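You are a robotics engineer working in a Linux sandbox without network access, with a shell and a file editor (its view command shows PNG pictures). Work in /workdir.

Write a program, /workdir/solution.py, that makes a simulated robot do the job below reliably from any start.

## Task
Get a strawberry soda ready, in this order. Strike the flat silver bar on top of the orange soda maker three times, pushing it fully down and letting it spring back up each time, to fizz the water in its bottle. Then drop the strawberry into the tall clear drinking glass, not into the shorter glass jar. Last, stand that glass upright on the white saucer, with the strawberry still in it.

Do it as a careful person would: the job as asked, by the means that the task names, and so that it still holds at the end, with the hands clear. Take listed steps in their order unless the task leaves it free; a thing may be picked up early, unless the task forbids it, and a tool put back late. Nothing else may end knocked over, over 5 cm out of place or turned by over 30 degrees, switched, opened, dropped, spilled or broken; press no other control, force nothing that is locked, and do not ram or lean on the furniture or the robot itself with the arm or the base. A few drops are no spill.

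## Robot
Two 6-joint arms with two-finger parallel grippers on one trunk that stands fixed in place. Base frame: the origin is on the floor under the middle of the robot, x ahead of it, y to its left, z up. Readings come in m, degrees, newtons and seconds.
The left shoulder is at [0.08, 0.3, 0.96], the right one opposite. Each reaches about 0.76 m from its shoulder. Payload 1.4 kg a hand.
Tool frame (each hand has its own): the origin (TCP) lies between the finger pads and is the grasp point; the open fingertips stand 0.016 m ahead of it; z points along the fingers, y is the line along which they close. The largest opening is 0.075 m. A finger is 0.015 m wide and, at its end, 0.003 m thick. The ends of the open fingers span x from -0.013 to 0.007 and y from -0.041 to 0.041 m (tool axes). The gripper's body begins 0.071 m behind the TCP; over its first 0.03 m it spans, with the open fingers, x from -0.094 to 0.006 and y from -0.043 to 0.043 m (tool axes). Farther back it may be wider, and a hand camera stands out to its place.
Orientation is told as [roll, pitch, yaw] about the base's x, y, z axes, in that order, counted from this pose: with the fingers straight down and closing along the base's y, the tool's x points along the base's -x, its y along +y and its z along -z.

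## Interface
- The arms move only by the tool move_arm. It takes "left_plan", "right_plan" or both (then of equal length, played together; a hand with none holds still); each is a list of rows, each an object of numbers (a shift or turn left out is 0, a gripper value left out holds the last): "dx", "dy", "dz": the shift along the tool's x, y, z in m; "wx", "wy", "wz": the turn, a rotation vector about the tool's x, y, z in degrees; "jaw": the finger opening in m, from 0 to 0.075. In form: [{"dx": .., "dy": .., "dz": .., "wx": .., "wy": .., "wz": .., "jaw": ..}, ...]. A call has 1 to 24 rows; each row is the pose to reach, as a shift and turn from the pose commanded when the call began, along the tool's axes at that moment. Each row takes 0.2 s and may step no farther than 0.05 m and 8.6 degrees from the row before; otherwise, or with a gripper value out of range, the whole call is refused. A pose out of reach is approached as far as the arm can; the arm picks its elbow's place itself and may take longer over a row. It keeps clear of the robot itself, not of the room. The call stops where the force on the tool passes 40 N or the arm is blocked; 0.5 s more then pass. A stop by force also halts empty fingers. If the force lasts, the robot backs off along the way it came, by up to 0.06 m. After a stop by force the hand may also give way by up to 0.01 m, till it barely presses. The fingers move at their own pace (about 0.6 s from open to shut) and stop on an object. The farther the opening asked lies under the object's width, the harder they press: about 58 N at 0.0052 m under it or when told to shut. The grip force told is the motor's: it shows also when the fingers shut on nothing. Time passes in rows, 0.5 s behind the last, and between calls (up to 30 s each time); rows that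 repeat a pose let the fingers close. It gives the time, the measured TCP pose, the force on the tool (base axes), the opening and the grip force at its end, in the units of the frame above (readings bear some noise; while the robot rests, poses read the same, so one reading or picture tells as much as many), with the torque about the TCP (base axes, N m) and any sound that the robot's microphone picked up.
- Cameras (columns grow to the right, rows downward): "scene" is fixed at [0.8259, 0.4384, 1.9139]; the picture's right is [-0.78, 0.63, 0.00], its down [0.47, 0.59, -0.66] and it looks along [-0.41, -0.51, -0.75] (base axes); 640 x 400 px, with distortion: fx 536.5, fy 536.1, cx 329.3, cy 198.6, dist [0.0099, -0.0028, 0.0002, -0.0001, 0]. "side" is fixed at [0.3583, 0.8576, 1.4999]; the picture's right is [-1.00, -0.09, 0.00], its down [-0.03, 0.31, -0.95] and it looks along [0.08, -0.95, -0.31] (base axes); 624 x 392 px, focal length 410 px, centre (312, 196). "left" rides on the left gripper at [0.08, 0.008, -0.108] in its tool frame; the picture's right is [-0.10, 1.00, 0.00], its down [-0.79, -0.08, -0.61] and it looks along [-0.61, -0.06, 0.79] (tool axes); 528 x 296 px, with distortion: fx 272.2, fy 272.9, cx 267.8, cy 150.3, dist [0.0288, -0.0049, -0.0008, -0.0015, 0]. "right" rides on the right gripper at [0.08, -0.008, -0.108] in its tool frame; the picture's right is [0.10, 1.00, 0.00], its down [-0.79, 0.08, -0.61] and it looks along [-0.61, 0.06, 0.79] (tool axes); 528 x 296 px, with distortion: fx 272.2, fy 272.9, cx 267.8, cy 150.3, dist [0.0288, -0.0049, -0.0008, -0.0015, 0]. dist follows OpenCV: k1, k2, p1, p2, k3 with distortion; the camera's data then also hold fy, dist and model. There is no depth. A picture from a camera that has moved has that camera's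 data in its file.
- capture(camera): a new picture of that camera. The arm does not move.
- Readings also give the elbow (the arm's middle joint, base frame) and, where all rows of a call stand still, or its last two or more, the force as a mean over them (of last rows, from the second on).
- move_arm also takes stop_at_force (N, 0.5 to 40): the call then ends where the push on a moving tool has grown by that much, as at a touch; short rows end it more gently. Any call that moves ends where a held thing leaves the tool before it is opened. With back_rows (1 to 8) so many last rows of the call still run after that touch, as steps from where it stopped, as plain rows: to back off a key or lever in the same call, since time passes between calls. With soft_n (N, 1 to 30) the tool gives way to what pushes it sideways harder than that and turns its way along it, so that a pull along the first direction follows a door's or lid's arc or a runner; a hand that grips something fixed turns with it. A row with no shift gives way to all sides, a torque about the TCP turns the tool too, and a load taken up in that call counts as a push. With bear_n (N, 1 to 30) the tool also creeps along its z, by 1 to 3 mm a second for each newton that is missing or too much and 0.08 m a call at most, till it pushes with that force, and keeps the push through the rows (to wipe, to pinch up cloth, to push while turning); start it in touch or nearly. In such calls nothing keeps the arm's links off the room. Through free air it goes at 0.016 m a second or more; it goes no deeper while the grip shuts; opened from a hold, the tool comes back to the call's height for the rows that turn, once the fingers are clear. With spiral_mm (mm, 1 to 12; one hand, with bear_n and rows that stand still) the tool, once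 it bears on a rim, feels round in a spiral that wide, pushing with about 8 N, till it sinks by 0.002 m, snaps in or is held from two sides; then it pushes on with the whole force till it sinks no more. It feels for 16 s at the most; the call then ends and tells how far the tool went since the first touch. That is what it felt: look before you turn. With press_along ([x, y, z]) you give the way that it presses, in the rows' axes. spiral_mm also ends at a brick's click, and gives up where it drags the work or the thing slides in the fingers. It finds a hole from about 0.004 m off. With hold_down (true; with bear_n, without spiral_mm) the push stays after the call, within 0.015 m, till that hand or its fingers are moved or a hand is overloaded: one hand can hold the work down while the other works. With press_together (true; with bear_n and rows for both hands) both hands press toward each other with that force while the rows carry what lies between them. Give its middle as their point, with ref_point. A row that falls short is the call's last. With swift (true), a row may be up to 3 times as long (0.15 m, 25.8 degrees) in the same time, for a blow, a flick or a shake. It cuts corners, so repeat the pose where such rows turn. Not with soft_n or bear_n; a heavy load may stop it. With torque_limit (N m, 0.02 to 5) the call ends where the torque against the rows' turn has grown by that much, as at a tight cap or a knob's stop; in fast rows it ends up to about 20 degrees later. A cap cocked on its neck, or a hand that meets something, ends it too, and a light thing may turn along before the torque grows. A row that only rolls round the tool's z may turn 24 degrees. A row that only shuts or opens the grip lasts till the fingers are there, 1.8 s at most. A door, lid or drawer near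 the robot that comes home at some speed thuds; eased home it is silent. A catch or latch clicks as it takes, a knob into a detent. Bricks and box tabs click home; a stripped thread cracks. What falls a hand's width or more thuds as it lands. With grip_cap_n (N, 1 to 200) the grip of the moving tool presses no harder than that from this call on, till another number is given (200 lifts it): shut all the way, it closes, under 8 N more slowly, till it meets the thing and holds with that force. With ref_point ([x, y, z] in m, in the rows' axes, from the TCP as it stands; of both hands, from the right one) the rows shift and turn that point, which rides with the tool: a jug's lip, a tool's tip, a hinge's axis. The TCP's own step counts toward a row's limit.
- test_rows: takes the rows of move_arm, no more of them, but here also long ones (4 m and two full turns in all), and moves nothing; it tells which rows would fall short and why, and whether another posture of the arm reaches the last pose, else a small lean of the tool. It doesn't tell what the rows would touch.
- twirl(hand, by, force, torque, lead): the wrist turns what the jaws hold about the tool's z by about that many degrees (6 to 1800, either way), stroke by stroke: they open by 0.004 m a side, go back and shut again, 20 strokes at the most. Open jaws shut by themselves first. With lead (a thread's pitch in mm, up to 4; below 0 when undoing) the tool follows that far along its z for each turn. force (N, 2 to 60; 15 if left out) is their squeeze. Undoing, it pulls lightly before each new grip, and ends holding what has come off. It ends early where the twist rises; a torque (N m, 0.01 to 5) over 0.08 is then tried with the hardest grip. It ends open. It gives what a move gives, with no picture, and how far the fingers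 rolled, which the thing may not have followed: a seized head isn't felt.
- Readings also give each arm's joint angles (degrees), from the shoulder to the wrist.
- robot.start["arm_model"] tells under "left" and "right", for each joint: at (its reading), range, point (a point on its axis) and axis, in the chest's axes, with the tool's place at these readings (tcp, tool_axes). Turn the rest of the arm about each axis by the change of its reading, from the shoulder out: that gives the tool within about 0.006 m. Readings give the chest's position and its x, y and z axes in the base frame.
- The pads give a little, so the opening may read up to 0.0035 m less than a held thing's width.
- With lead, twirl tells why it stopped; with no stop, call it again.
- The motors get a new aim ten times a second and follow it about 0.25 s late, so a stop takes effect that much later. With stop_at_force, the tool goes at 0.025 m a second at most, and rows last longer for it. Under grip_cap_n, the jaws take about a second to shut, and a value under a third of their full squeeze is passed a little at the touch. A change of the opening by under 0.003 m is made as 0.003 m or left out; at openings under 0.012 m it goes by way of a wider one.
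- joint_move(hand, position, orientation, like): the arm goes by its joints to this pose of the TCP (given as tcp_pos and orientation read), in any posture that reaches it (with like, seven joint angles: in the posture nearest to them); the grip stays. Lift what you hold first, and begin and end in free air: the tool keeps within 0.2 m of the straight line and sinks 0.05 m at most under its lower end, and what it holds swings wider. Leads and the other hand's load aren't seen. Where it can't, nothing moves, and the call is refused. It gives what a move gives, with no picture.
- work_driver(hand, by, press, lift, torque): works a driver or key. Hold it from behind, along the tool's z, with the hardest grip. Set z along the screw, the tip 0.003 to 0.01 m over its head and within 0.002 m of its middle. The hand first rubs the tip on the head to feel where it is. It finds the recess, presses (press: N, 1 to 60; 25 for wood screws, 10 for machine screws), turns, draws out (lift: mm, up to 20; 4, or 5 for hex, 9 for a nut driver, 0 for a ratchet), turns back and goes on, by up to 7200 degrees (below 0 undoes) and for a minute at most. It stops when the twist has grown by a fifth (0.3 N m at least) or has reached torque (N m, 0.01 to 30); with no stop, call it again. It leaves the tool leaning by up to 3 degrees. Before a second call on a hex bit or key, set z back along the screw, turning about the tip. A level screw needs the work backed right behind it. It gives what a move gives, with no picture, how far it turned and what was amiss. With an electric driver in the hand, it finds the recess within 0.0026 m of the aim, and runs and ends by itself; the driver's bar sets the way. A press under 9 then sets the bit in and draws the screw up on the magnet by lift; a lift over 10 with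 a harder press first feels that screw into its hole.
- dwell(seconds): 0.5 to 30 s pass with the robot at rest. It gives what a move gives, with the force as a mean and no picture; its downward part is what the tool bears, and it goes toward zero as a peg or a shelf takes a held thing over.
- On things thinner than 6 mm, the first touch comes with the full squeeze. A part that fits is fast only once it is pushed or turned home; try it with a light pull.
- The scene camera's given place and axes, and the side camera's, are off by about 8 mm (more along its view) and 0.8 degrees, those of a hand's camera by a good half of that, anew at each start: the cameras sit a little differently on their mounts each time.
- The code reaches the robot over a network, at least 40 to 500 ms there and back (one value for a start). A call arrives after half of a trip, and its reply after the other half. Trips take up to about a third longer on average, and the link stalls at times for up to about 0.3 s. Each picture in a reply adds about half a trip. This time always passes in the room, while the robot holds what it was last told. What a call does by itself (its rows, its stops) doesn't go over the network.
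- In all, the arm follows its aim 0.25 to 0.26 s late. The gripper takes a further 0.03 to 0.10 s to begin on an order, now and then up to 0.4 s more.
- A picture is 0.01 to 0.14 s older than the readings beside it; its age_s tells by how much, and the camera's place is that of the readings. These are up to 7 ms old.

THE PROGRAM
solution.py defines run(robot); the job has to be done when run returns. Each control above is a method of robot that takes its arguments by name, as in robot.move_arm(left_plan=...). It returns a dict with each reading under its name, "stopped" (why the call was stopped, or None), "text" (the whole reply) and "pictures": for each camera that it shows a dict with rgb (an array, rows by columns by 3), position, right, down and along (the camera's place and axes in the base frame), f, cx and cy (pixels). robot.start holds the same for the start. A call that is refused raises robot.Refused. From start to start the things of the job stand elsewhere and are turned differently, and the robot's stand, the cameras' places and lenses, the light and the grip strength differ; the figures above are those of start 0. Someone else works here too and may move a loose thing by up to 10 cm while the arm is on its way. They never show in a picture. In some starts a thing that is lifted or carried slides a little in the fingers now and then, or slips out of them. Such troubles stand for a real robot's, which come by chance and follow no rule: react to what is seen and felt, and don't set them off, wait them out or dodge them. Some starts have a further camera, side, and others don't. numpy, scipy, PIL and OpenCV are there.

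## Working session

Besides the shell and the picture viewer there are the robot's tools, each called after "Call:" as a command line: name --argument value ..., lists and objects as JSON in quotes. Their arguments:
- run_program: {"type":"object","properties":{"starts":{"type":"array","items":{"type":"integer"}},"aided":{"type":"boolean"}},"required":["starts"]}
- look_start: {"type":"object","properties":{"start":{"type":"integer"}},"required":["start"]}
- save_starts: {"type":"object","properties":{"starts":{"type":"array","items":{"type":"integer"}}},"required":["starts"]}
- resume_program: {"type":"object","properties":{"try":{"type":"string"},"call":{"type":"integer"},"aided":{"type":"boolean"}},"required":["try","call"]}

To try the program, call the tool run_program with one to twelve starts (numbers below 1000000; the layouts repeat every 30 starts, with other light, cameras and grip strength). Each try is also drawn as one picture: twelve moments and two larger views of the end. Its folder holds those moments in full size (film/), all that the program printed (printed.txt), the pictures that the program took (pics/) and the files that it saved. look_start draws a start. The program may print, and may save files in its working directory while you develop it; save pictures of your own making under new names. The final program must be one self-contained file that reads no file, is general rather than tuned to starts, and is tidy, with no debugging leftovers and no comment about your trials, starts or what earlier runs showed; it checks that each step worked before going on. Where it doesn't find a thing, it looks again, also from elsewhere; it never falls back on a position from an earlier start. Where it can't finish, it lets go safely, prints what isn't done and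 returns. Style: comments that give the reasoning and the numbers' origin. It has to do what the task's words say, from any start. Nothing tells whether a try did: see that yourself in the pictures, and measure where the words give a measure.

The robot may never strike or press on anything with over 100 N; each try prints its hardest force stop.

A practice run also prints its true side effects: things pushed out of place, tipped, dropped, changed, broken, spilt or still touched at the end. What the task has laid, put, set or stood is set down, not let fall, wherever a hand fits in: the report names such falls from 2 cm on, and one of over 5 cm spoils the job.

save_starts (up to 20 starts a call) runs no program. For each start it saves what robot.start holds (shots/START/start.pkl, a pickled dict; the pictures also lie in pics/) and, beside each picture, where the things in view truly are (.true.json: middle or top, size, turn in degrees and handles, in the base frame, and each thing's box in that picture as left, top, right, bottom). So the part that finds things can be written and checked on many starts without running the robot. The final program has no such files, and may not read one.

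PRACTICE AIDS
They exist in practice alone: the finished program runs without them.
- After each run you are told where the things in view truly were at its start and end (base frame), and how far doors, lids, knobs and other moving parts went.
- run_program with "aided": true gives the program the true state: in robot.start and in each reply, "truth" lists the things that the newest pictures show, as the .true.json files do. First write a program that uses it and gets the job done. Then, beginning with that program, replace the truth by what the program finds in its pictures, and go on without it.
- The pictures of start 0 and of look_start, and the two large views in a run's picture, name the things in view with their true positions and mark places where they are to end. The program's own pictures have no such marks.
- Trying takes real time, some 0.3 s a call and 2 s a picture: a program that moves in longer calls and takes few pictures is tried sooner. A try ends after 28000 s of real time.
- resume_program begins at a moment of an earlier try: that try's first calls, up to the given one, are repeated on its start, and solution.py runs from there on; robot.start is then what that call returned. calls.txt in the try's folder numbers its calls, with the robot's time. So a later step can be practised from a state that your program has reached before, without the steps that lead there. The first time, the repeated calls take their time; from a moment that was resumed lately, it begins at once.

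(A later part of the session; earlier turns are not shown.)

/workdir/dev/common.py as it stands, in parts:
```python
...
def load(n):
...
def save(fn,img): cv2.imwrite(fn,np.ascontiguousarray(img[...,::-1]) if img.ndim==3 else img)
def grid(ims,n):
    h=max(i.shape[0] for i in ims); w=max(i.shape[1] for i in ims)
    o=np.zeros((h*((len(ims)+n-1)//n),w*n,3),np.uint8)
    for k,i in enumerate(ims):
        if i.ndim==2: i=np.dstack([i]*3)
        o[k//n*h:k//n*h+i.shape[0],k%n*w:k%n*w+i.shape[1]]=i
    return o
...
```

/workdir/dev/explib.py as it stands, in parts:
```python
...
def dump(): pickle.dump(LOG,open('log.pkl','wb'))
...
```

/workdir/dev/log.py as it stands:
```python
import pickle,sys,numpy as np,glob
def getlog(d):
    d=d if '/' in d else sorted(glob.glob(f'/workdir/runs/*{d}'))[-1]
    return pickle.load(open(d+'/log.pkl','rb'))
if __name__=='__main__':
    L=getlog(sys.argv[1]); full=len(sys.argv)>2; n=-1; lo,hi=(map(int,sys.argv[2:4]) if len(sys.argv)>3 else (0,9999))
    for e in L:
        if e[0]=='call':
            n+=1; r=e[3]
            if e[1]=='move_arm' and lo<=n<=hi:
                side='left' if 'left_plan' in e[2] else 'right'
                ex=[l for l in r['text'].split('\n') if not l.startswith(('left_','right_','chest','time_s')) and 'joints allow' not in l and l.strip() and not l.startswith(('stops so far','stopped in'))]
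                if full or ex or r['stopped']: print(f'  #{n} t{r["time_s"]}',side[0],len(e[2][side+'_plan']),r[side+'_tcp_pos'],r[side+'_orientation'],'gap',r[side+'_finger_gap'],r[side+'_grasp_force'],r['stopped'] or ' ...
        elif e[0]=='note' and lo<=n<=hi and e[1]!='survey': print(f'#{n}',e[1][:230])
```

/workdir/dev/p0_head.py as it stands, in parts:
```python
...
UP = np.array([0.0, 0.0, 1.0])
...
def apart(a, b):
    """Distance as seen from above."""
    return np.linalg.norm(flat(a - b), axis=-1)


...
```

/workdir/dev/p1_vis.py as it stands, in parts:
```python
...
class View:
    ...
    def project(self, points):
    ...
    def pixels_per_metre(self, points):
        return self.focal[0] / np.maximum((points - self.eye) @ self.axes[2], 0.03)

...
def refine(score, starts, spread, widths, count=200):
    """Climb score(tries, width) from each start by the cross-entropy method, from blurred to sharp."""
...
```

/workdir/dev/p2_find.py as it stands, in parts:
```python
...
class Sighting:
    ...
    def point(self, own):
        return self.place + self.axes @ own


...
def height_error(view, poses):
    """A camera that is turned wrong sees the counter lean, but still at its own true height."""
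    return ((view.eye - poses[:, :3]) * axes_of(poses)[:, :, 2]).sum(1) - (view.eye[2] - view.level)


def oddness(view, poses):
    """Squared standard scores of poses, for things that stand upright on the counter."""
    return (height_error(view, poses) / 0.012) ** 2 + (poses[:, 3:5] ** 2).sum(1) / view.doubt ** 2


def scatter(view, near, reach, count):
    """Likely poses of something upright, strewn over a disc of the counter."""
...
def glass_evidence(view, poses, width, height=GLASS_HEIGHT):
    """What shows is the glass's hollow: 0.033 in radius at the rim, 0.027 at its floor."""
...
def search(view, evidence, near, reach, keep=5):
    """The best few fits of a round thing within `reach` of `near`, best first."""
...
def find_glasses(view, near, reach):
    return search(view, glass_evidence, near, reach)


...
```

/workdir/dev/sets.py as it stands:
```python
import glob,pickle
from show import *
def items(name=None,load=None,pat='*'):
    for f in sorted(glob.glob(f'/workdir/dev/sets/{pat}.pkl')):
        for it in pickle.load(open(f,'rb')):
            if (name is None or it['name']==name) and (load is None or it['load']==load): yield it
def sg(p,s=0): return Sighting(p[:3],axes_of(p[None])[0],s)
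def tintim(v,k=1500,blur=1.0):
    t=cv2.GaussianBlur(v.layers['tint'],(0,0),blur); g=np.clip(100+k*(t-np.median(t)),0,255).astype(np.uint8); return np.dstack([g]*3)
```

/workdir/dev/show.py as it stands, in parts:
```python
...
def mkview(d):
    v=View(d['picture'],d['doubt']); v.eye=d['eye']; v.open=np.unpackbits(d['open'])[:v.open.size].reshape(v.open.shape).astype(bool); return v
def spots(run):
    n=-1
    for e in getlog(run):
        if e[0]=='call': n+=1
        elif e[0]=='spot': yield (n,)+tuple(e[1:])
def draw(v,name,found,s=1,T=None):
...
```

View /workdir/dev/o.png

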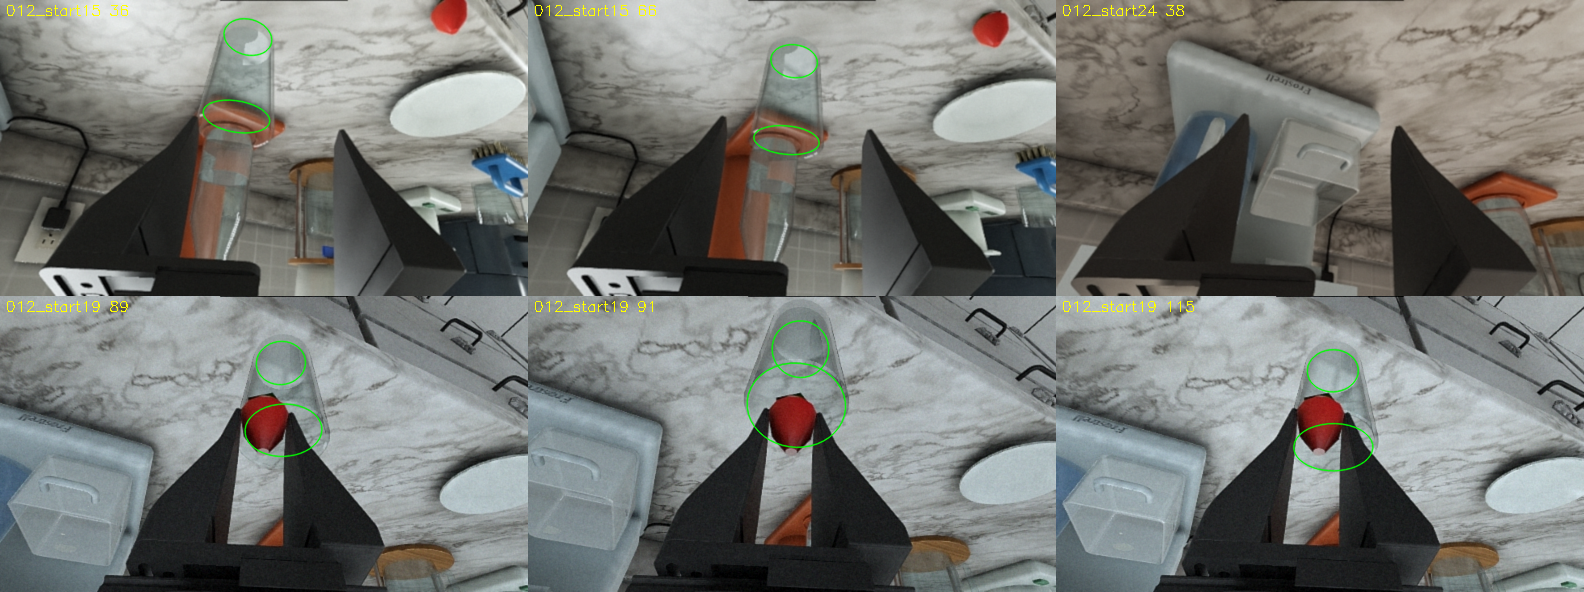

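```bash
cd /workdir/dev && export OMP_NUM_THREADS=1 OPENBLAS_NUM_THREADS=1 && python3 log.py 012_start24 | cut -c1-260 | head -30; python3 log.py 012_start15 | cut -c1-260 | head -20; python3 - <<'E'
from sets import *
L=getlog('012_start24')
T={}
for e in L:
    if e[0]=='call': T.update({t['name']:t for t in e[3].get('truth',[])})
for k,t in T.items(): print(k,t.get('centre'),t.get('size'))
E
```

```text
#26 leads {soda maker: [[0.7192, 0.2122, 0.89], [0.7901, 0.2606, 0.89]], strawberry: [[0.4719, 0.2719, 0.89]], glass: [[0.4141, 0.0753, 0.89], [0.546, -0.1614, 0.89], [0.6398, -0.288, 0.89]], saucer: [[0.5171, 0.4402, 0.89], [0.4873, 
#30 saucer [[[0.5090, 0.4330, 0.8740], 0.9700, 1.0000], [[0.5070, 0.4330, 0.8750], 0.9800, 1.0000]] true [0.516, 0.443, 0.902]
#32 strawberry [[[0.4540, 0.2600, 0.8860], 0.7800, 1.0000]] true [0.467, 0.26, 0.905]
#34 glass [] true [0.409, 0.087, 0.945]
#38 glass [[[0.5840, -0.2390, 0.9000], 0.1300, 0.8100], [[0.5840, -0.2390, 0.9000], 0.1300, 0.8100]] true [0.409, 0.087, 0.945]
#40 glass [[[0.6430, -0.2940, 0.8450], 0.2000, 1.0000]] true [0.409, 0.087, 0.945]
#60 leads {soda maker: [[0.727, 0.2133, 0.89]], glass: [[0.4145, 0.0445, 0.89], [0.6543, -0.5122, 0.89], [0.6819, -0.3724, 0.89]]}
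#64 glass [] true [0.409, 0.087, 0.945]
#68 glass [] true [0.409, 0.087, 0.945]
#70 glass [] true [0.409, 0.087, 0.945]
#26 leads {soda maker: [[0.7172, 0.0308, 0.89]], strawberry: [[0.3576, 0.072, 0.89]], glass: [[0.5114, -0.0138, 0.89], [0.7273, 0.3015, 0.89], [0.6791, -0.481, 0.89]], saucer: [[0.4069, 0.2033, 0.89], [0.704, -0.4003, 0.89], [0.738, 0
#30 saucer [[[0.4260, 0.2040, 0.8880], 0.6100, 1.0000], [[0.4040, 0.2020, 0.9050], 0.2200, 1.0000]] true [0.431, 0.209, 0.902]
#32 strawberry [[[0.3620, 0.0710, 0.8900], 0.7900, 1.0000]] true [0.367, 0.075, 0.905]
#36 glass [] true [0.509, -0.048, 0.945]
#40 glass [[[0.7300, 0.2700, 0.9380], 0.2000, 1.0000]] true [0.509, -0.048, 0.945]
#44 glass [[[0.6980, -0.4320, 0.8900], 0.2500, 0.8900]] true [0.509, -0.048, 0.945]
#64 leads {soda maker: [[0.7292, 0.0246, 0.89], [0.9319, 0.0545, 0.89]], glass: [[0.5164, -0.0446, 0.89], [0.7353, 0.3152, 0.89]]}
#66 glass [[[0.4480, -0.0720, 0.9000], 0.0900, 0.8200], [[0.4250, -0.0780, 0.8900], 0.0900, 0.7100]] true [0.509, -0.048, 0.945]
#70 glass [[[0.7490, 0.2640, 0.8950], 0.2000, 0.9900], [[0.7350, 0.3150, 0.9350], 0.0400, 1.0000]] true [0.509, -0.048, 0.945]
soda maker lever [0.716, 0.22, 1.245] None
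strawberry [0.467, 0.26, 0.905] [0.027, 0.027, 0.031]
water glass [0.409, 0.087, 0.945] [0.072, 0.072, 0.11]
saucer [0.516, 0.443, 0.902] [0.14, 0.14, 0.023]
berry bowl [0.48, -0.5, 0.916] [0.17, 0.17, 0.052]
utensil drawer [0.55, 0.45, 0.748] None
spoon drawer [0.551, -0.135, 0.748] None
ice maker water jug [0.659, -0.256, 0.995] [0.096, 0.145, 0.13]
scrub brush [0.46, 0.64, 0.925] [0.12, 0.048, 0.071]
soda maker bottle [0.68, 0.22, 1.012] [0.08, 0.08, 0.205]
ice bin [0.66, -0.144, 0.965] [0.1, 0.189, 0.07]
water filter tap [0.68, 0.467, 1.068] None
soda maker seal [0.68, 0.22, 1.138] None
brown egg [0.505, -0.731, 0.922] [0.044, 0.044, 0.056]
blender speed dial [0.657, -0.58, 0.975] None
ice maker button [0.626, -0.26, 1.15] None
water filter crock [0.73, 0.5, 1.143] [0.16, 0.152, 0.11]
filtered water jug [0.715, 0.5, 0.964] [0.116, 0.166, 0.125]
gravity water filter [0.73, 0.5, 0.989] [0.19, 0.19, 0.198]
soda maker [0.73, 0.22, 1.055] [0.13, 0.24, 0.33]
yogurt maker button [0.638, 0.73, 0.934] None
yogurt jar [0.53, 0.78, 0.933] [0.072, 0.072, 0.085]
ice maker [0.73, -0.2, 1.035] [0.24, 0.32, 0.29]
blender [0.75, -0.58, 0.965] [0.17, 0.17, 0.15]
blender jug [0.75, -0.605, 1.143] [0.19, 0.136, 0.205]
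blender lid [0.75, -0.58, 1.252] [0.148, 0.144, 0.039]
egg tray [0.53, -0.78, 0.909] [0.16, 0.11, 0.038]
```

```bash
cd /workdir/dev && export OMP_NUM_THREADS=1 OPENBLAS_NUM_THREADS=1 && cat > t22.py <<'E'
# glass-vs-jar scores at the true glass and the true jar, in survey views and close looks
from sets import *
from multiprocessing import Pool
def one(run):
    out=[]; L=getlog(run); T={}
    for e in L:
        if e[0]=='call':
            for t in e[3].get('truth',[]): T.setdefault(t['name'],t)
    k=0
    for n,name,d,found,Tn in spots(run):
        if name not in('survey','glass'): continue
        if name=='glass':
            k+=1
            if k>3: continue
        v=mkview(d)
        for thing,h in (('water glass',.055),('yogurt jar',.0425)):
            t=Tn.get(thing) or T.get(thing)
            if not t or (name=='glass' and thing!='water glass'): continue
            c=np.array(t['centre'])-[0,0,h]
            px=v.project(c+[0,0,.05])
            if not(0<px[0]<v.open.shape[1] and 0<px[1]<v.open.shape[0]) or (c-v.eye)@v.axes[2]<0.05: continue
            g=find_glasses(v,c,0.04)
            if not g: continue
            j=search(v,jar_evidence,g[0].place,0.04,keep=2)
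            out.append((os.path.basename(run),n,name,thing,d['doubt'],np.linalg.norm(c-v.eye),g[0].score,g[0].share,max([x.score for x in j]+[0]),j[0].share if j else 0,apart(g[0].place,c)))
    return out
if __name__=='__main__':
    runs=sorted(glob.glob('/workdir/runs/01[012]_*'))
    with Pool(2) as p: R=[x for o in p.map(one,runs) for x in o]
    pickle.dump(R,open('t22.pkl','wb'))
E
time python3 t22.py && python3 - <<'E'
import pickle,numpy as np
R=pickle.load(open('/workdir/dev/t22.pkl','rb'))
for thing in('water glass','yogurt jar'):
  for name in('survey','glass'):
    for fixed in(True,False):
        S=[r for r in R if r[3]==thing and r[2]==name and (r[4]<0.03)==fixed]
        if not S: continue
        g=np.array([r[6] for r in S]); j=np.array([r[8] for r in S]); m=g>0.28
        print(thing,name,'fixed' if fixed else 'hand',len(S),'seen',m.sum(),'g',np.percentile(g,[5,50,95]).round(2),'g-j',np.percentile((g-j)[m],[0,5,25,50,75,95,100]).round(2) if m.any() else '')
for r in R:
    if r[3]=='yogurt jar' and r[6]>0.25: print(r[0],r[1],np.round(r[4:],2))
E
```

```text
water glass survey fixed 121 seen 105 g [0.07 0.55 0.71] g-j [-0.08 -0.05 -0.01  0.03  0.06  0.1   0.11]
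water glass survey hand 137 seen 104 g [0.05 0.49 0.65] g-j [-0.08 -0.04  0.    0.04  0.07  0.09  0.14]
water glass glass hand 58 seen 57 g [0.41 0.58 0.74] g-j [-0.1  -0.06  0.03  0.05  0.07  0.1   0.13]
yogurt jar survey fixed 79 seen 69 g [0.17 0.41 0.55] g-j [-0.29 -0.27 -0.23 -0.18 -0.13 -0.1   0.05]
yogurt jar survey hand 73 seen 22 g [-0.    0.19  0.44] g-j [-0.27 -0.24 -0.17 -0.13 -0.08  0.02  0.1 ]
010_start4 26 [0.02 1.37 0.33 0.69 0.44 0.79 0.  ]
010_start4 26 [0.02 1.37 0.32 0.68 0.43 0.79 0.  ]
010_start4 174 [0.02 1.37 0.33 0.68 0.45 0.82 0.  ]
010_start4 174 [0.02 1.37 0.34 0.68 0.46 0.79 0.  ]
010_start4 210 [0.02 1.37 0.34 0.68 0.44 0.79 0.  ]
010_start4 210 [0.02 1.37 0.32 0.68 0.44 0.77 0.  ]
010_start4 235 [0.02 1.37 0.32 0.68 0.44 0.77 0.  ]
010_start4 235 [0.02 1.37 0.32 0.68 0.43 0.77 0.  ]
010_start5 26 [0.06 0.47 0.48 0.7  0.56 0.75 0.01]
010_start5 26 [0.02 2.14 0.35 1.   0.43 1.   0.01]
010_start5 26 [0.06 0.87 0.31 0.6  0.29 0.61 0.01]
010_start5 26 [0.06 0.84 0.28 1.   0.26 1.   0.05]
010_start7 26 [0.02 1.38 0.4  0.71 0.58 0.86 0.01]
010_start7 26 [0.06 0.63 0.27 1.   0.55 1.   0.  ]
010_start7 26 [0.02 1.38 0.39 0.71 0.57 0.86 0.01]
011_start11 26 [0.02 1.55 0.34 1.   0.58 1.   0.  ]
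011_start11 26 [0.02 1.55 0.55 1.   0.83 1.   0.  ]
011_start11 26 [0.06 0.5  0.36 0.64 0.49 0.73 0.01]
011_start11 26 [0.02 1.55 0.33 1.   0.56 1.   0.  ]
011_start11 26 [0.02 1.55 0.55 1.   0.8  1.   0.  ]
011_start11 26 [0.06 0.96 0.25 0.96 0.22 1.   0.  ]
011_start12 26 [0.02 1.71 0.54 1.   0.77 1.   0.01]
011_start12 26 [0.02 1.71 0.53 1.   0.77 1.   0.01]
011_start12 110 [0.02 1.71 0.53 1.   0.76 1.   0.01]
011_start12 110 [0.02 1.71 0.55 1.   0.78 1.   0.01]
011_start12 110 [0.06 1.09 0.28 0.57 0.24 0.6  0.01]
011_start14 24 [0.02 1.62 0.5  1.   0.69 1.   0.01]
011_start14 24 [0.06 0.46 0.38 0.64 0.5  0.7  0.03]
011_start14 24 [0.02 1.62 0.5  1.   0.67 1.   0.01]
011_start14 24 [0.02 1.53 0.28 1.   0.23 1.   0.01]
011_start15 26 [0.02 1.41 0.36 1.   0.49 1.   0.01]
011_start15 26 [0.02 1.55 0.53 1.   0.81 1.   0.  ]
011_start15 26 [0.06 0.51 0.44 0.9  0.64 1.   0.  ]
011_start15 26 [0.02 1.41 0.32 1.   0.48 1.   0.01]
011_start15 26 [0.02 1.55 0.54 1.   0.82 1.   0.  ]
011_start19 26 [0.02 1.53 0.41 1.   0.59 1.   0.  ]
011_start19 26 [0.06 0.5  0.39 0.68 0.49 0.74 0.05]
011_start19 26 [0.02 1.53 0.4  1.   0.61 1.   0.  ]
011_start9 26 [0.02 1.65 0.49 1.   0.67 1.   0.01]
011_start9 26 [0.02 1.99 0.49 1.   0.74 1.   0.  ]
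011_start9 26 [0.06 0.57 0.31 1.   0.58 1.   0.04]
011_start9 26 [0.02 1.65 0.51 1.   0.72 1.   0.01]
011_start9 26 [0.02 1.99 0.52 1.   0.75 1.   0.  ]
012_start15 26 [0.02 1.41 0.36 1.   0.49 1.   0.01]
012_start15 26 [0.02 1.55 0.53 1.   0.81 1.   0.  ]
012_start15 26 [0.06 0.51 0.44 0.9  0.62 1.   0.  ]
012_start15 26 [0.02 1.41 0.32 1.   0.49 1.   0.01]
012_start15 26 [0.02 1.55 0.54 1.   0.82 1.   0.  ]
012_start15 64 [0.02 1.41 0.35 1.   0.51 1.   0.01]
012_start15 64 [0.02 1.55 0.58 1.   0.81 1.   0.  ]
012_start15 64 [0.06 0.5  0.44 0.8  0.59 0.87 0.01]
012_start15 64 [0.06 0.52 0.33 0.61 0.44 0.67 0.  ]
012_start15 64 [0.02 1.41 0.36 1.   0.5  1.   0.01]
012_start15 64 [0.02 1.55 0.56 1.   0.82 1.   0.  ]
012_start19 26 [0.02 1.53 0.42 1.   0.59 1.   0.  ]
012_start19 26 [0.06 0.5  0.32 0.61 0.47 0.7  0.01]
012_start19 26 [0.02 1.53 0.39 1.   0.61 1.   0.  ]
012_start19 113 [0.02 1.53 0.44 1.   0.61 1.   0.  ]
012_start19 113 [0.06 0.5  0.46 1.   0.68 1.   0.01]
012_start19 113 [0.06 0.52 0.29 0.55 0.37 0.57 0.01]
012_start19 113 [0.02 1.53 0.46 1.   0.61 1.   0.  ]
012_start19 137 [0.02 1.53 0.44 1.   0.58 1.   0.  ]
012_start19 137 [0.06 0.5  0.39 0.64 0.52 0.7  0.03]
012_start19 137 [0.02 1.53 0.39 1.   0.56 1.   0.  ]
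012_start20 24 [0.02 1.58 0.35 1.   0.59 1.   0.01]
012_start20 24 [0.06 0.46 0.42 0.95 0.55 1.   0.06]
012_start20 24 [0.02 1.58 0.34 1.   0.56 1.   0.01]
012_start21 26 [0.02 2.06 0.49 1.   0.74 1.   0.01]
012_start21 26 [0.02 2.06 0.51 1.   0.73 1.   0.01]
012_start22 26 [0.02 1.4  0.28 1.   0.38 1.   0.03]
012_start22 26 [0.06 0.51 0.28 0.58 0.39 0.65 0.01]
012_start22 26 [0.02 1.4  0.29 1.   0.39 1.   0.03]
012_start22 26 [0.06 0.96 0.3  0.92 0.2  0.95 0.04]
012_start23 26 [0.06 0.51 0.33 0.63 0.5  0.69 0.  ]
012_start24 26 [0.02 1.71 0.4  1.   0.62 1.   0.  ]
012_start24 26 [0.02 1.71 0.45 1.   0.64 1.   0.  ]
012_start24 60 [0.02 1.71 0.46 1.   0.59 1.   0.  ]
012_start24 60 [0.02 1.71 0.45 1.   0.64 1.   0.  ]
012_start25 26 [0.02 1.71 0.57 1.   0.78 1.   0.  ]
012_start25 26 [0.06 0.62 0.31 1.   0.55 1.   0.02]
012_start25 26 [0.02 1.71 0.58 1.   0.8  1.   0.  ]
012_start26 26 [0.02 1.55 0.46 1.   0.63 1.   0.01]
012_start26 26 [0.02 1.93 0.51 1.   0.73 1.   0.  ]
012_start26 26 [0.06 0.51 0.38 0.85 0.51 0.98 0.01]
012_start26 26 [0.02 1.55 0.42 1.   0.62 1.   0.01]
012_start26 26 [0.02 1.93 0.51 1.   0.74 1.   0.  ]
012_start26 158 [0.02 1.55 0.42 1.   0.59 1.   0.01]
012_start26 158 [0.02 1.93 0.52 1.   0.77 1.   0.  ]
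012_start26 158 [0.06 0.51 0.36 1.   0.44 1.   0.  ]
012_start26 158 [0.02 1.55 0.45 1.   0.56 1.   0.01]
012_start26 158 [0.02 1.93 0.51 1.   0.73 1.   0.  ]
012_start27 26 [0.02 1.49 0.36 1.   0.49 1.   0.01]
012_start27 26 [0.02 1.49 0.43 1.   0.61 1.   0.01]
012_start27 26 [0.06 0.48 0.26 0.57 0.35 0.57 0.01]
012_start27 26 [0.02 1.49 0.36 1.   0.45 1.   0.01]
012_start27 26 [0.02 1.49 0.45 1.   0.58 1.   0.01]
012_start27 26 [0.06 0.86 0.28 1.   0.31 1.   0.  ]
real	2m47.442s
user	5m8.342s
sys	0m0.829s
```

```bash
cd /workdir/dev && export OMP_NUM_THREADS=1 OPENBLAS_NUM_THREADS=1 && python3 log.py 012_start19 70 160 | cut -c1-230
```

```text
  #70 t135.2 l 6 [0.2121, 0.1013, 1.1093] [-0.2, -25.1, -52.7] gap 0.075 0.1  
  #71 t138.5 l 12 [0.2633, 0.4411, 1.1101] [0.2, -25.1, 34.8] gap 0.075 0.1  
  #72 t141.8 r 12 [0.379, -0.1072, 1.0548] [-0.3, -20.4, 30.7] gap 0.075 0.0  
#73 strawberry [[[0.4610, -0.0560, 0.9030], 0.7700, 1.0000]] true [0.451, -0.078, 0.905]
#73 berry plan right [31.3516, 20.0000] 31.3516
  #74 t143.7 r 3 [0.4465, -0.067, 1.055] [-0.1, -25.0, 30.6] gap 0.0501 0.0  
  #75 t145.1 r 3 [0.4456, -0.0655, 0.9635] [0.1, -19.2, 31.1] gap 0.0501 0.0  
#76 strawberry [[[0.4540, -0.0630, 0.9000], 0.7700, 1.0000]] true [0.451, -0.078, 0.905]
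  #77 t146.8 r 2 [0.4441, -0.0683, 0.9398] [0.0, -19.1, 31.3] gap 0.0501 0.1  
#78 strawberry [[[0.4530, -0.0670, 0.9000], 0.7600, 1.0000]] true [0.451, -0.078, 0.905]
  #79 t148.5 r 2 [0.4513, -0.0667, 0.9324] [-0.1, -20.7, 31.3] gap 0.0501 0.1  
  #80 t149.6 r 1 [0.4501, -0.0679, 0.9174] [-0.1, -20.4, 31.2] gap 0.0501 0.0  
  #81 t150.6 r 1 [0.45, -0.0684, 0.9176] [-0.1, -20.4, 31.2] gap 0.0501 0.0  
  #82 t151.7 r 1 [0.4501, -0.0703, 0.9175] [-0.2, -20.1, 31.2] gap 0.0501 0.1  
  #83 t152.8 r 1 [0.4511, -0.069, 0.9222] [-0.2, -20.4, 31.2] gap 0.0501 0.1  
  #84 t153.8 r 1 [0.4509, -0.0683, 0.922] [-0.2, -20.4, 31.3] gap 0.0501 0.1  
  #85 t156.7 r 1 [0.4513, -0.0673, 0.9213] [0.0, -20.5, 31.3] gap 0.0246 6.3  
#85 strawberry gap 0.0246
  #86 t158.1 r 3 [0.4506, -0.0684, 0.9484] [0.0, -20.2, 31.3] gap 0.0246 5.8  
  #87 t159.8 r 4 [0.4526, -0.0698, 1.0582] [0.0, -25.7, 31.2] gap 0.0246 6.1  
  #88 t161.8 r 6 [0.3519, -0.2031, 1.0537] [0.1, -14.6, 18.3] gap 0.0246 6.9  
#89 glass [[[0.4190, -0.1610, 0.8770], 0.4300, 0.7000], [[0.4130, -0.1660, 0.8940], 0.3900, 0.7000]] true [0.393, -0.178, 0.945]
  #90 t164.2 r 2 [0.3724, -0.1815, 1.0568] [0.1, -15.3, 20.8] gap 0.0246 6.1  
#91 glass [[[0.4180, -0.1570, 0.9020], 0.2400, 0.8900], [[0.4190, -0.1550, 0.8700], 0.2500, 0.9000]] true [0.393, -0.178, 0.945]
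  #92 t167.0 r 4 [0.2731, -0.2276, 1.0549] [0.1, -14.6, 18.5] gap 0.0246 6.4  
#93 glass [[[0.2840, -0.1960, 0.8850], 0.1800, 0.8100], [[0.3040, -0.1730, 0.8840], 0.1400, 0.8500]] true [0.393, -0.178, 0.945]
  #94 t169.2 r 2 [0.2974, -0.2191, 1.1081] [0.0, -25.1, 18.7] gap 0.0246 6.7  
  #95 t171.9 r 8 [0.2678, -0.4434, 1.1094] [-0.2, -24.9, -34.4] gap 0.0246 6.3  
  #96 t173.1 l 2 [0.2852, 0.4051, 1.1101] [-0.1, -24.9, 25.2] gap 0.075 0.1  
  #98 t175.7 l 6 [0.3071, 0.2786, 1.1093] [-0.3, -24.5, -4.7] gap 0.075 0.0  
  #100 t178.1 l 5 [0.2681, 0.1657, 1.1099] [-0.2, -24.9, -32.7] gap 0.075 0.1  
  #104 t180.5 l 1 [0.2683, 0.1652, 1.1097] [-0.2, -24.8, -32.8] gap 0.075 0.0  
  #105 t183.2 l 9 [0.2647, 0.4422, 1.1102] [0.2, -24.9, 34.8] gap 0.075 0.2  
  #106 t184.5 r 2 [0.2864, -0.4077, 1.1092] [0.1, -24.8, -25.8] gap 0.0246 6.2  
  #108 t187.0 r 6 [0.3062, -0.279, 1.1093] [0.1, -24.6, 4.4] gap 0.0246 6.2  
  #110 t189.4 r 5 [0.269, -0.1653, 1.1103] [0.2, -24.8, 32.2] gap 0.0246 6.8  
#113 leads {glass: [[0.3927, -0.188, 0.89], [0.7462, 0.2594, 0.89]]}
  #114 t211.3 r 4 [0.3425, -0.2041, 1.0557] [0.5, -15.1, 19.1] gap 0.0246 7.1  
#115 glass [] true [0.393, -0.178, 0.945]
  #116 t216.2 r 8 [0.4255, -0.0034, 1.0613] [0.4, -55.2, 38.3] gap 0.0246 6.2  
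#117 glass [[[0.6590, 0.3690, 0.9230], 0.1500, 0.9400], [[0.6950, 0.3660, 0.9210], 0.0800, 0.7000]] true [0.393, -0.178, 0.945]
  #118 t220.4 r 7 [0.2534, -0.1408, 1.1076] [0.4, -24.5, 38.9] gap 0.0246 5.9  
  #119 t223.2 r 10 [0.2648, -0.4453, 1.1087] [-0.3, -24.8, -34.1] gap 0.0246 6.9  
  #120 t225.1 l 5 [0.3051, 0.3436, 1.1085] [-0.2, -24.6, 10.3] gap 0.075 0.1  
  #122 t227.6 l 6 [0.2939, 0.2161, 1.1092] [-0.3, -24.8, -19.9] gap 0.075 0.0  
  #124 t229.9 l 5 [0.2355, 0.1256, 1.1104] [-0.2, -25.1, -44.7] gap 0.075 0.0  
  #128 t232.5 l 1 [0.2356, 0.1257, 1.1105] [-0.2, -25.1, -44.7] gap 0.075 0.1  
  #129 t235.6 l 11 [0.2651, 0.4431, 1.1114] [0.2, -25.0, 34.8] gap 0.075 0.0  
  #130 t237.4 r 5 [0.3036, -0.3422, 1.1085] [0.1, -24.7, -10.5] gap 0.0246 6.6  
  #132 t239.9 r 6 [0.2935, -0.2158, 1.109] [0.2, -24.7, 19.3] gap 0.0246 6.1  
  #134 t242.4 r 5 [0.2367, -0.122, 1.1119] [0.3, -25.1, 44.6] gap 0.0246 6.2  
#137 leads {glass: [[0.3876, -0.1961, 0.89], [0.565, -0.5119, 0.89], [0.665, -0.5479, 0.89]]}
  #138 t262.8 r 6 [0.3357, -0.209, 1.0565] [0.4, -14.9, 18.3] gap 0.0246 6.2  
#139 glass [] true [0.393, -0.178, 0.945]
  #140 t268.2 r 11 [0.4907, -0.4788, 1.0607] [0.3, -26.3, -22.4] gap 0.0246 6.6  
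#141 glass [[[0.6430, -0.4730, 0.8880], 0.1600, 0.6800], [[0.6330, -0.4100, 0.8980], 0.1400, 1.0000]] true [0.393, -0.178, 0.945]
  #142 t271.8 r 3 [0.5189, -0.4887, 1.0539] [0.1, -39.5, -22.4] gap 0.0246 6.4  
#143 glass [[[0.6230, -0.4610, 0.9020], 0.1200, 0.8200]] true [0.393, -0.178, 0.945]
  #144 t278.9 r 24 [0.4275, 0.2105, 1.057] [8.7, -71.5, 41.7] gap 0.0246 6.7  
  #145 t280.3 r 3 [0.4177, 0.2982, 1.0601] [0.6, -75.7, 58.1] gap 0.0246 6.5  
  #146 t282.1 r 5 [0.4163, 0.3024, 0.9432] [0.3, -62.5, 58.7] gap 0.0246 6.6  
  #147 t283.4 r 2 [0.4189, 0.3041, 0.9428] [0.6, -64.5, 58.5] gap 0.0246 6.7  
  #148 t284.6 r 2 [0.418, 0.3026, 0.9468] [0.6, -66.4, 58.5] gap 0.0246 6.4  
  #149 t285.9 r 2 [0.4174, 0.3027, 0.9466] [0.6, -67.1, 58.6] gap 0.0246 6.1  
  #150 t287.2 r 2 [0.4164, 0.3028, 0.9464] [0.4, -67.8, 58.8] gap 0.0246 6.3  
  #151 t288.5 r 2 [0.4157, 0.3, 0.9527] [-0.3, -67.8, 59.2] gap 0.0246 6.8 stopped in row 2 (right hand): the arm was blocked (hand on something outside); the commanded pose is now the measured one 
#151 SETBACK stopped in row 2 (right hand): the arm was blocked (hand on something outside); the commanded pose is now the measured one
  #152 t290.2 r 4 [0.4171, 0.3032, 1.0319] [0.1, -71.8, 58.9] gap 0.0246 6.6  
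  #153 t291.2 r 1 [0.4174, 0.3029, 1.0252] [0.4, -72.7, 59.0] gap 0.0246 6.4  
  #154 t293.0 r 5 [0.4169, 0.3068, 0.9397] [1.0, -63.1, 58.8] gap 0.0246 6.3  
  #155 t294.3 r 2 [0.4164, 0.3055, 0.9432] [1.0, -64.9, 58.8] gap 0.0246 6.2  
  #156 t295.5 r 2 [0.4147, 0.304, 0.9473] [1.1, -67.0, 58.8] gap 0.0246 6.2  
  #157 t296.8 r 2 [0.4139, 0.3039, 0.9474] [1.2, -67.9, 58.8] gap 0.0246 6.4  
  #158 t298.3 r 2 [0.4142, 0.3019, 0.9561] [0.8, -68.8, 59.1] gap 0.0246 6.2 stopped in row 2 (right hand): the arm was blocked (hand on something outside); the commanded pose is now the measured one 
#158 SETBACK stopped in row 2 (right hand): the arm was blocked (hand on something outside); the commanded pose is now the measured one
  #159 t299.9 r 4 [0.4146, 0.3041, 1.0382] [0.4, -73.2, 59.5] gap 0.0246 6.8  
  #160 t300.9 r 1 [0.4159, 0.3033, 1.0311] [0.6, -73.2, 59.0] gap 0.0246 6.7  
```

```bash
cd /workdir/dev && export OMP_NUM_THREADS=1 OPENBLAS_NUM_THREADS=1 && cat > t23.py <<'E'
from sets import *
ims=[]
for n,name,d,found,T in spots('012_start19'):
    if name=='glass' and n in (89,91,115,139):
        v=mkview(d); c=np.array(T['water glass']['centre'])-[0,0,.055]
        def score(p,w): return np.nan_to_num(glass_evidence(v,p,w)).mean(1)-0.001*oddness(v,p)
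        w=np.maximum(np.array([0.008,0.005,0.003,0.002])*v.pixels_per_metre(c),[3,2.5,2,1.5])
        v.doubt=0.1; P=scatter(v,c,0.05,30000); P[:,2]+=np.random.normal(0,.01,len(P)); v.doubt=.055
        s=score(P,w[0]); P=refine(score,P[np.argsort(-s)[:60]],[.006]*3+[.04]*2,w[:3],128); s=score(P,w[2]); p=P[np.argmax(s)]
        e=glass_evidence(v,p[None],w[2])[0]
        print(n,((p[:3]-c)*1e3).round(),p[3:].round(3),s.max().round(2),'odd',oddness(v,p[None]).round(1),height_error(v,p[None]).round(3),np.nanmean(e.reshape(-1,12),1).round(2),np.isfinite(e).reshape(-1,12).mean(1).round(1))
        im=draw(v,'glass',[sg(p)],2); t=np.nan_to_num(v.layers['tint'],nan=np.nanmedian(v.layers['tint'])); t=cv2.GaussianBlur(t,(0,0),1.2); g=np.clip(100+1500*(t-np.median(t)),0,255).astype(np.uint8)
        ims+= [im[:400,330:730], cv2.resize(np.dstack([g]*3),None,fx=2,fy=2)[:400,330:730]]
save('o.png',grid(ims,4))
E
python3 t23.py
```

```text
89 [ 29.  18. -16.] [-0.04  0.  ] 0.46 odd [4.1] [0.023] [0.52 0.71 0.59 0.72 0.9  0.36 0.3 ] [0.6 0.8 1.  1.  1.  0.4 0.1]
91 [26. 21. 21.] [-0.239 -0.126] 0.41 odd [25.1] [0.012] [0.4  0.85 0.41 0.55 0.29 0.38 0.74] [1.  1.  1.  1.  1.  1.  0.2]
115 [ 33.  19. -24.] [-0.027  0.038] 0.36 odd [5.] [0.025] [ 0.41  0.46  0.51  0.81  0.74 -0.09  0.06] [0.5 0.8 1.  0.9 1.  0.2 0.1]
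139 [ 35.  22. -23.] [-0.114 -0.072] 0.36 odd [22.5] [0.049] [ 0.4   0.51  0.52  0.88  0.75 -0.09 -0.03] [0.5 0.8 1.  0.9 1.  0.3 0.1]
```

View /workdir/dev/o.png

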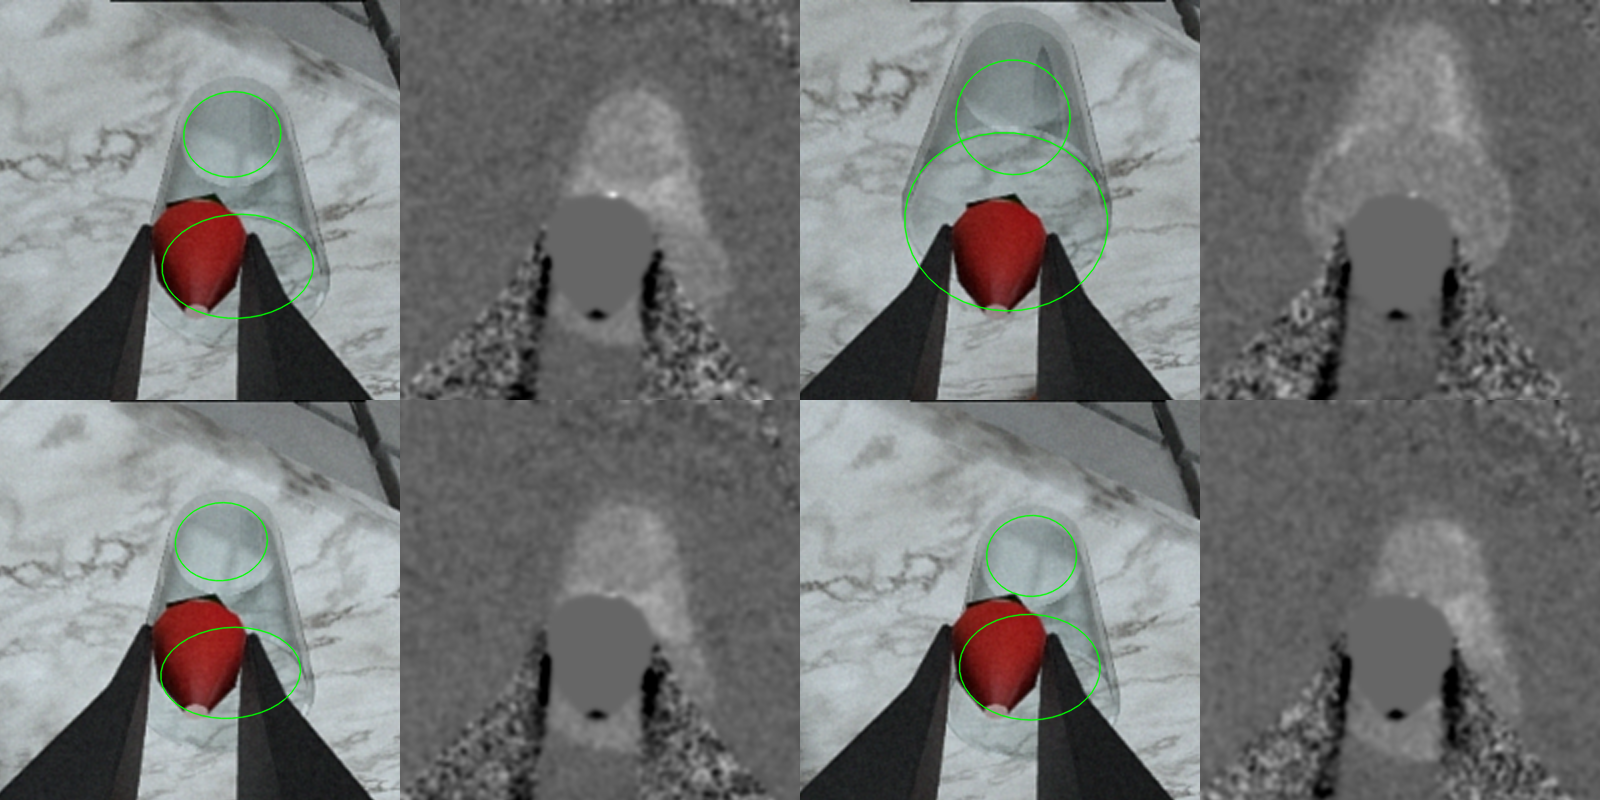

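```bash
cd /workdir/dev && export OMP_NUM_THREADS=1 OPENBLAS_NUM_THREADS=1 && cat > t24.py <<'E'
from sets import *
ims=[]
for n,name,d,found,T in spots('012_start19'):
    if name=='glass' and n in (89,91):
        v=mkview(d); c=np.array(T['water glass']['centre'])-[0,0,.055]
        print(n,v.eye,c,T['water glass'])
        w=np.maximum(np.array([0.008,0.005,0.003,0.002])*v.pixels_per_metre(c),[3,2.5,2,1.5]); print(w)
        # rotate the true glass about the eye
        rng=np.random.default_rng(0)
        def poses(q):
            R=Rotation.from_rotvec(q[:,:3]); f=v.eye+R.apply(c-v.eye)+q[:,3:]; u=R.apply(UP); return np.c_[f,u[:,:2]/u[:,2:]]
        def score(q,w): return np.nan_to_num(glass_evidence(v,poses(q),w)).mean(1)-0.01*(q[:,3:]**2).sum(1)/0.005**2
        Q=rng.normal(0,1,(30000,6))*([.09]*3+[.003]*3); s=score(Q,w[1]); Q=refine(score,Q[np.argsort(-s)[:20]],[.02]*3+[.002]*3,w[1:3],128); s=score(Q,w[2]); q=Q[np.argmax(s)]; p=poses(q[None])[0]
        e=glass_evidence(v,p[None],w[2])[0]
        print(np.degrees(q[:3]).round(1),q[3:].round(4),((p[:3]-c)*1e3).round(),p[3:].round(3),s.max().round(2),'odd',oddness(v,p[None]).round(1),height_error(v,p[None]).round(3),np.nanmean(e.reshape(-1,12),1).round(2),np.isfinite(e).reshape(-1,12).mean(1).round(1))
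        ims+=[draw(v,'glass',[sg(p)],2)[:400,330:730],draw(v,'glass',[sg(np.r_[c,0,0])],2)[:400,330:730]]
save('o.png',grid(ims,4))
E
python3 t24.py
```

```text
89 [ 0.25534798 -0.24108077  1.14058042] [ 0.393 -0.178  0.89 ] {'name': 'water glass', 'centre': [0.393, -0.178, 0.945], 'size': [0.072, 0.072, 0.11], 'yaw': 9.0, 'tilt': 0, 'foot_top_z': [0.89, 1.0]}
[7.97300927 4.9831308  2.98987848 1.99325232]
[ 1.4 -4.   2.1] [ 0.0025  0.0012 -0.002 ] [17. 13. 10.] [-0.07  -0.026] 0.39 odd [1.9] [0.002] [0.54 0.32 0.53 0.62 0.78 0.15 0.81] [0.5 0.8 1.  1.  1.  0.2 0.3]
91 [ 0.27649793 -0.22419348  1.14279113] [ 0.393 -0.178  0.89 ] {'name': 'water glass', 'centre': [0.393, -0.178, 0.945], 'size': [0.072, 0.072, 0.11], 'yaw': 9.0, 'tilt': 0, 'foot_top_z': [0.89, 1.0]}
[8.63616122 5.39760076 3.23856046 2.15904031]
[ 6.2 -5.4 -1.1] [-0.0031 -0.003  -0.0046] [21. 21. 14.] [-0.096 -0.108] 0.28 odd [7.] [0.004] [0.34 0.78 0.35 0.04 0.45 0.04 0.71] [1.  1.  1.  1.  1.  1.  0.1]
```

View /workdir/dev/o.png

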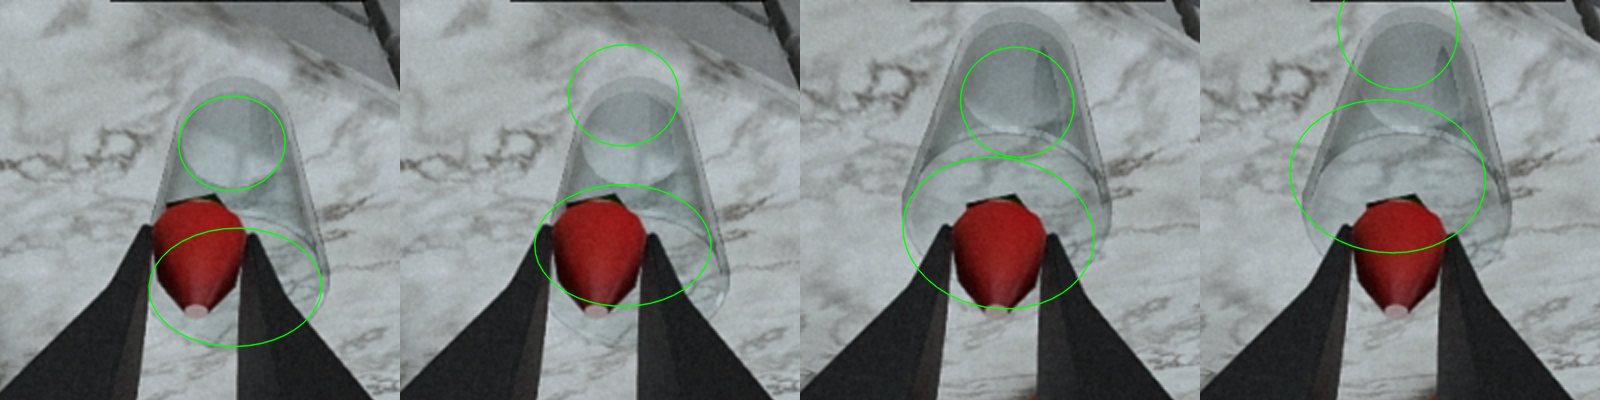

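```bash
cd /workdir/dev && export OMP_NUM_THREADS=1 OPENBLAS_NUM_THREADS=1 && cat > t24.py <<'E'
from sets import *
from scipy.optimize import least_squares
ims=[]
for n,name,d,found,T in spots('012_start19'):
    if name=='glass' and n in (91,):
        v=mkview(d); c=np.array(T['water glass']['centre'])-[0,0,.055]
        w=np.maximum(np.array([0.008,0.005,0.003,0.002])*v.pixels_per_metre(c),[3,2.5,2,1.5]); print(w)
        def poses(q):
            R=Rotation.from_rotvec(q[:,:3]); f=v.eye+R.apply(c-v.eye)+q[:,3:]; u=R.apply(UP); return np.c_[f,u[:,:2]/u[:,2:]]
        def res(q):
            s=sg(poses(q[None])[0]); return np.r_[v.project(s.point(.11*UP))-[(330+206)/2,208/2],v.project(s.point(.008*UP))-[(330+214)/2,76/2],q[3:]/0.004,q[:3]/.1]
        q=least_squares(res,np.zeros(6)).x; p=poses(q[None])[0]; print(q.round(4),res(q).round(1))
        for ww in w:
            e=glass_evidence(v,p[None],ww)[0]; print(np.nan_to_num(e).mean().round(2),np.nanmean(e.reshape(-1,12),1).round(2))
        def score(p,w): return np.nan_to_num(glass_evidence(v,p,w)).mean(1)-0.008*oddness(v,p)
        p2=refine(score,[p],[.001]*3+[.005]*2,w[2:],200)[0]
        e=glass_evidence(v,p2[None],w[2])[0]; print(((p2-p)*1e3).round(),score(p2[None],w[2]),oddness(v,p2[None]),np.nanmean(e.reshape(-1,12),1).round(2))
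        ims+=[draw(v,'glass',[sg(x)],3)[:600,500:1100] for x in (p,p2)]
save('o.png',grid(ims,4))
E
python3 t24.py
```

```text
[8.63616122 5.39760076 3.23856046 2.15904031]
[ 0.0509 -0.0717  0.0288 -0.0031 -0.0008 -0.0092] [-0.1  1.2  0.1 -1.1 -0.8 -0.2 -2.3  0.5 -0.7  0.3]
0.3 [ 0.67  0.24  0.75 -0.27  0.91 -0.06  0.55]
0.2 [ 0.54 -0.17  0.59 -0.39  0.74  0.06  0.25]
0.04 [ 0.34 -0.51  0.41 -0.55  0.5   0.15 -0.11]
-0.08 [ 0.19 -0.67  0.25 -0.69  0.28  0.15 -0.28]
[ 4. -1.  1. -8.  7.] [0.15811823] [3.31404673] [ 0.3  -0.49  0.42  0.08  0.58  0.36  0.15]
```

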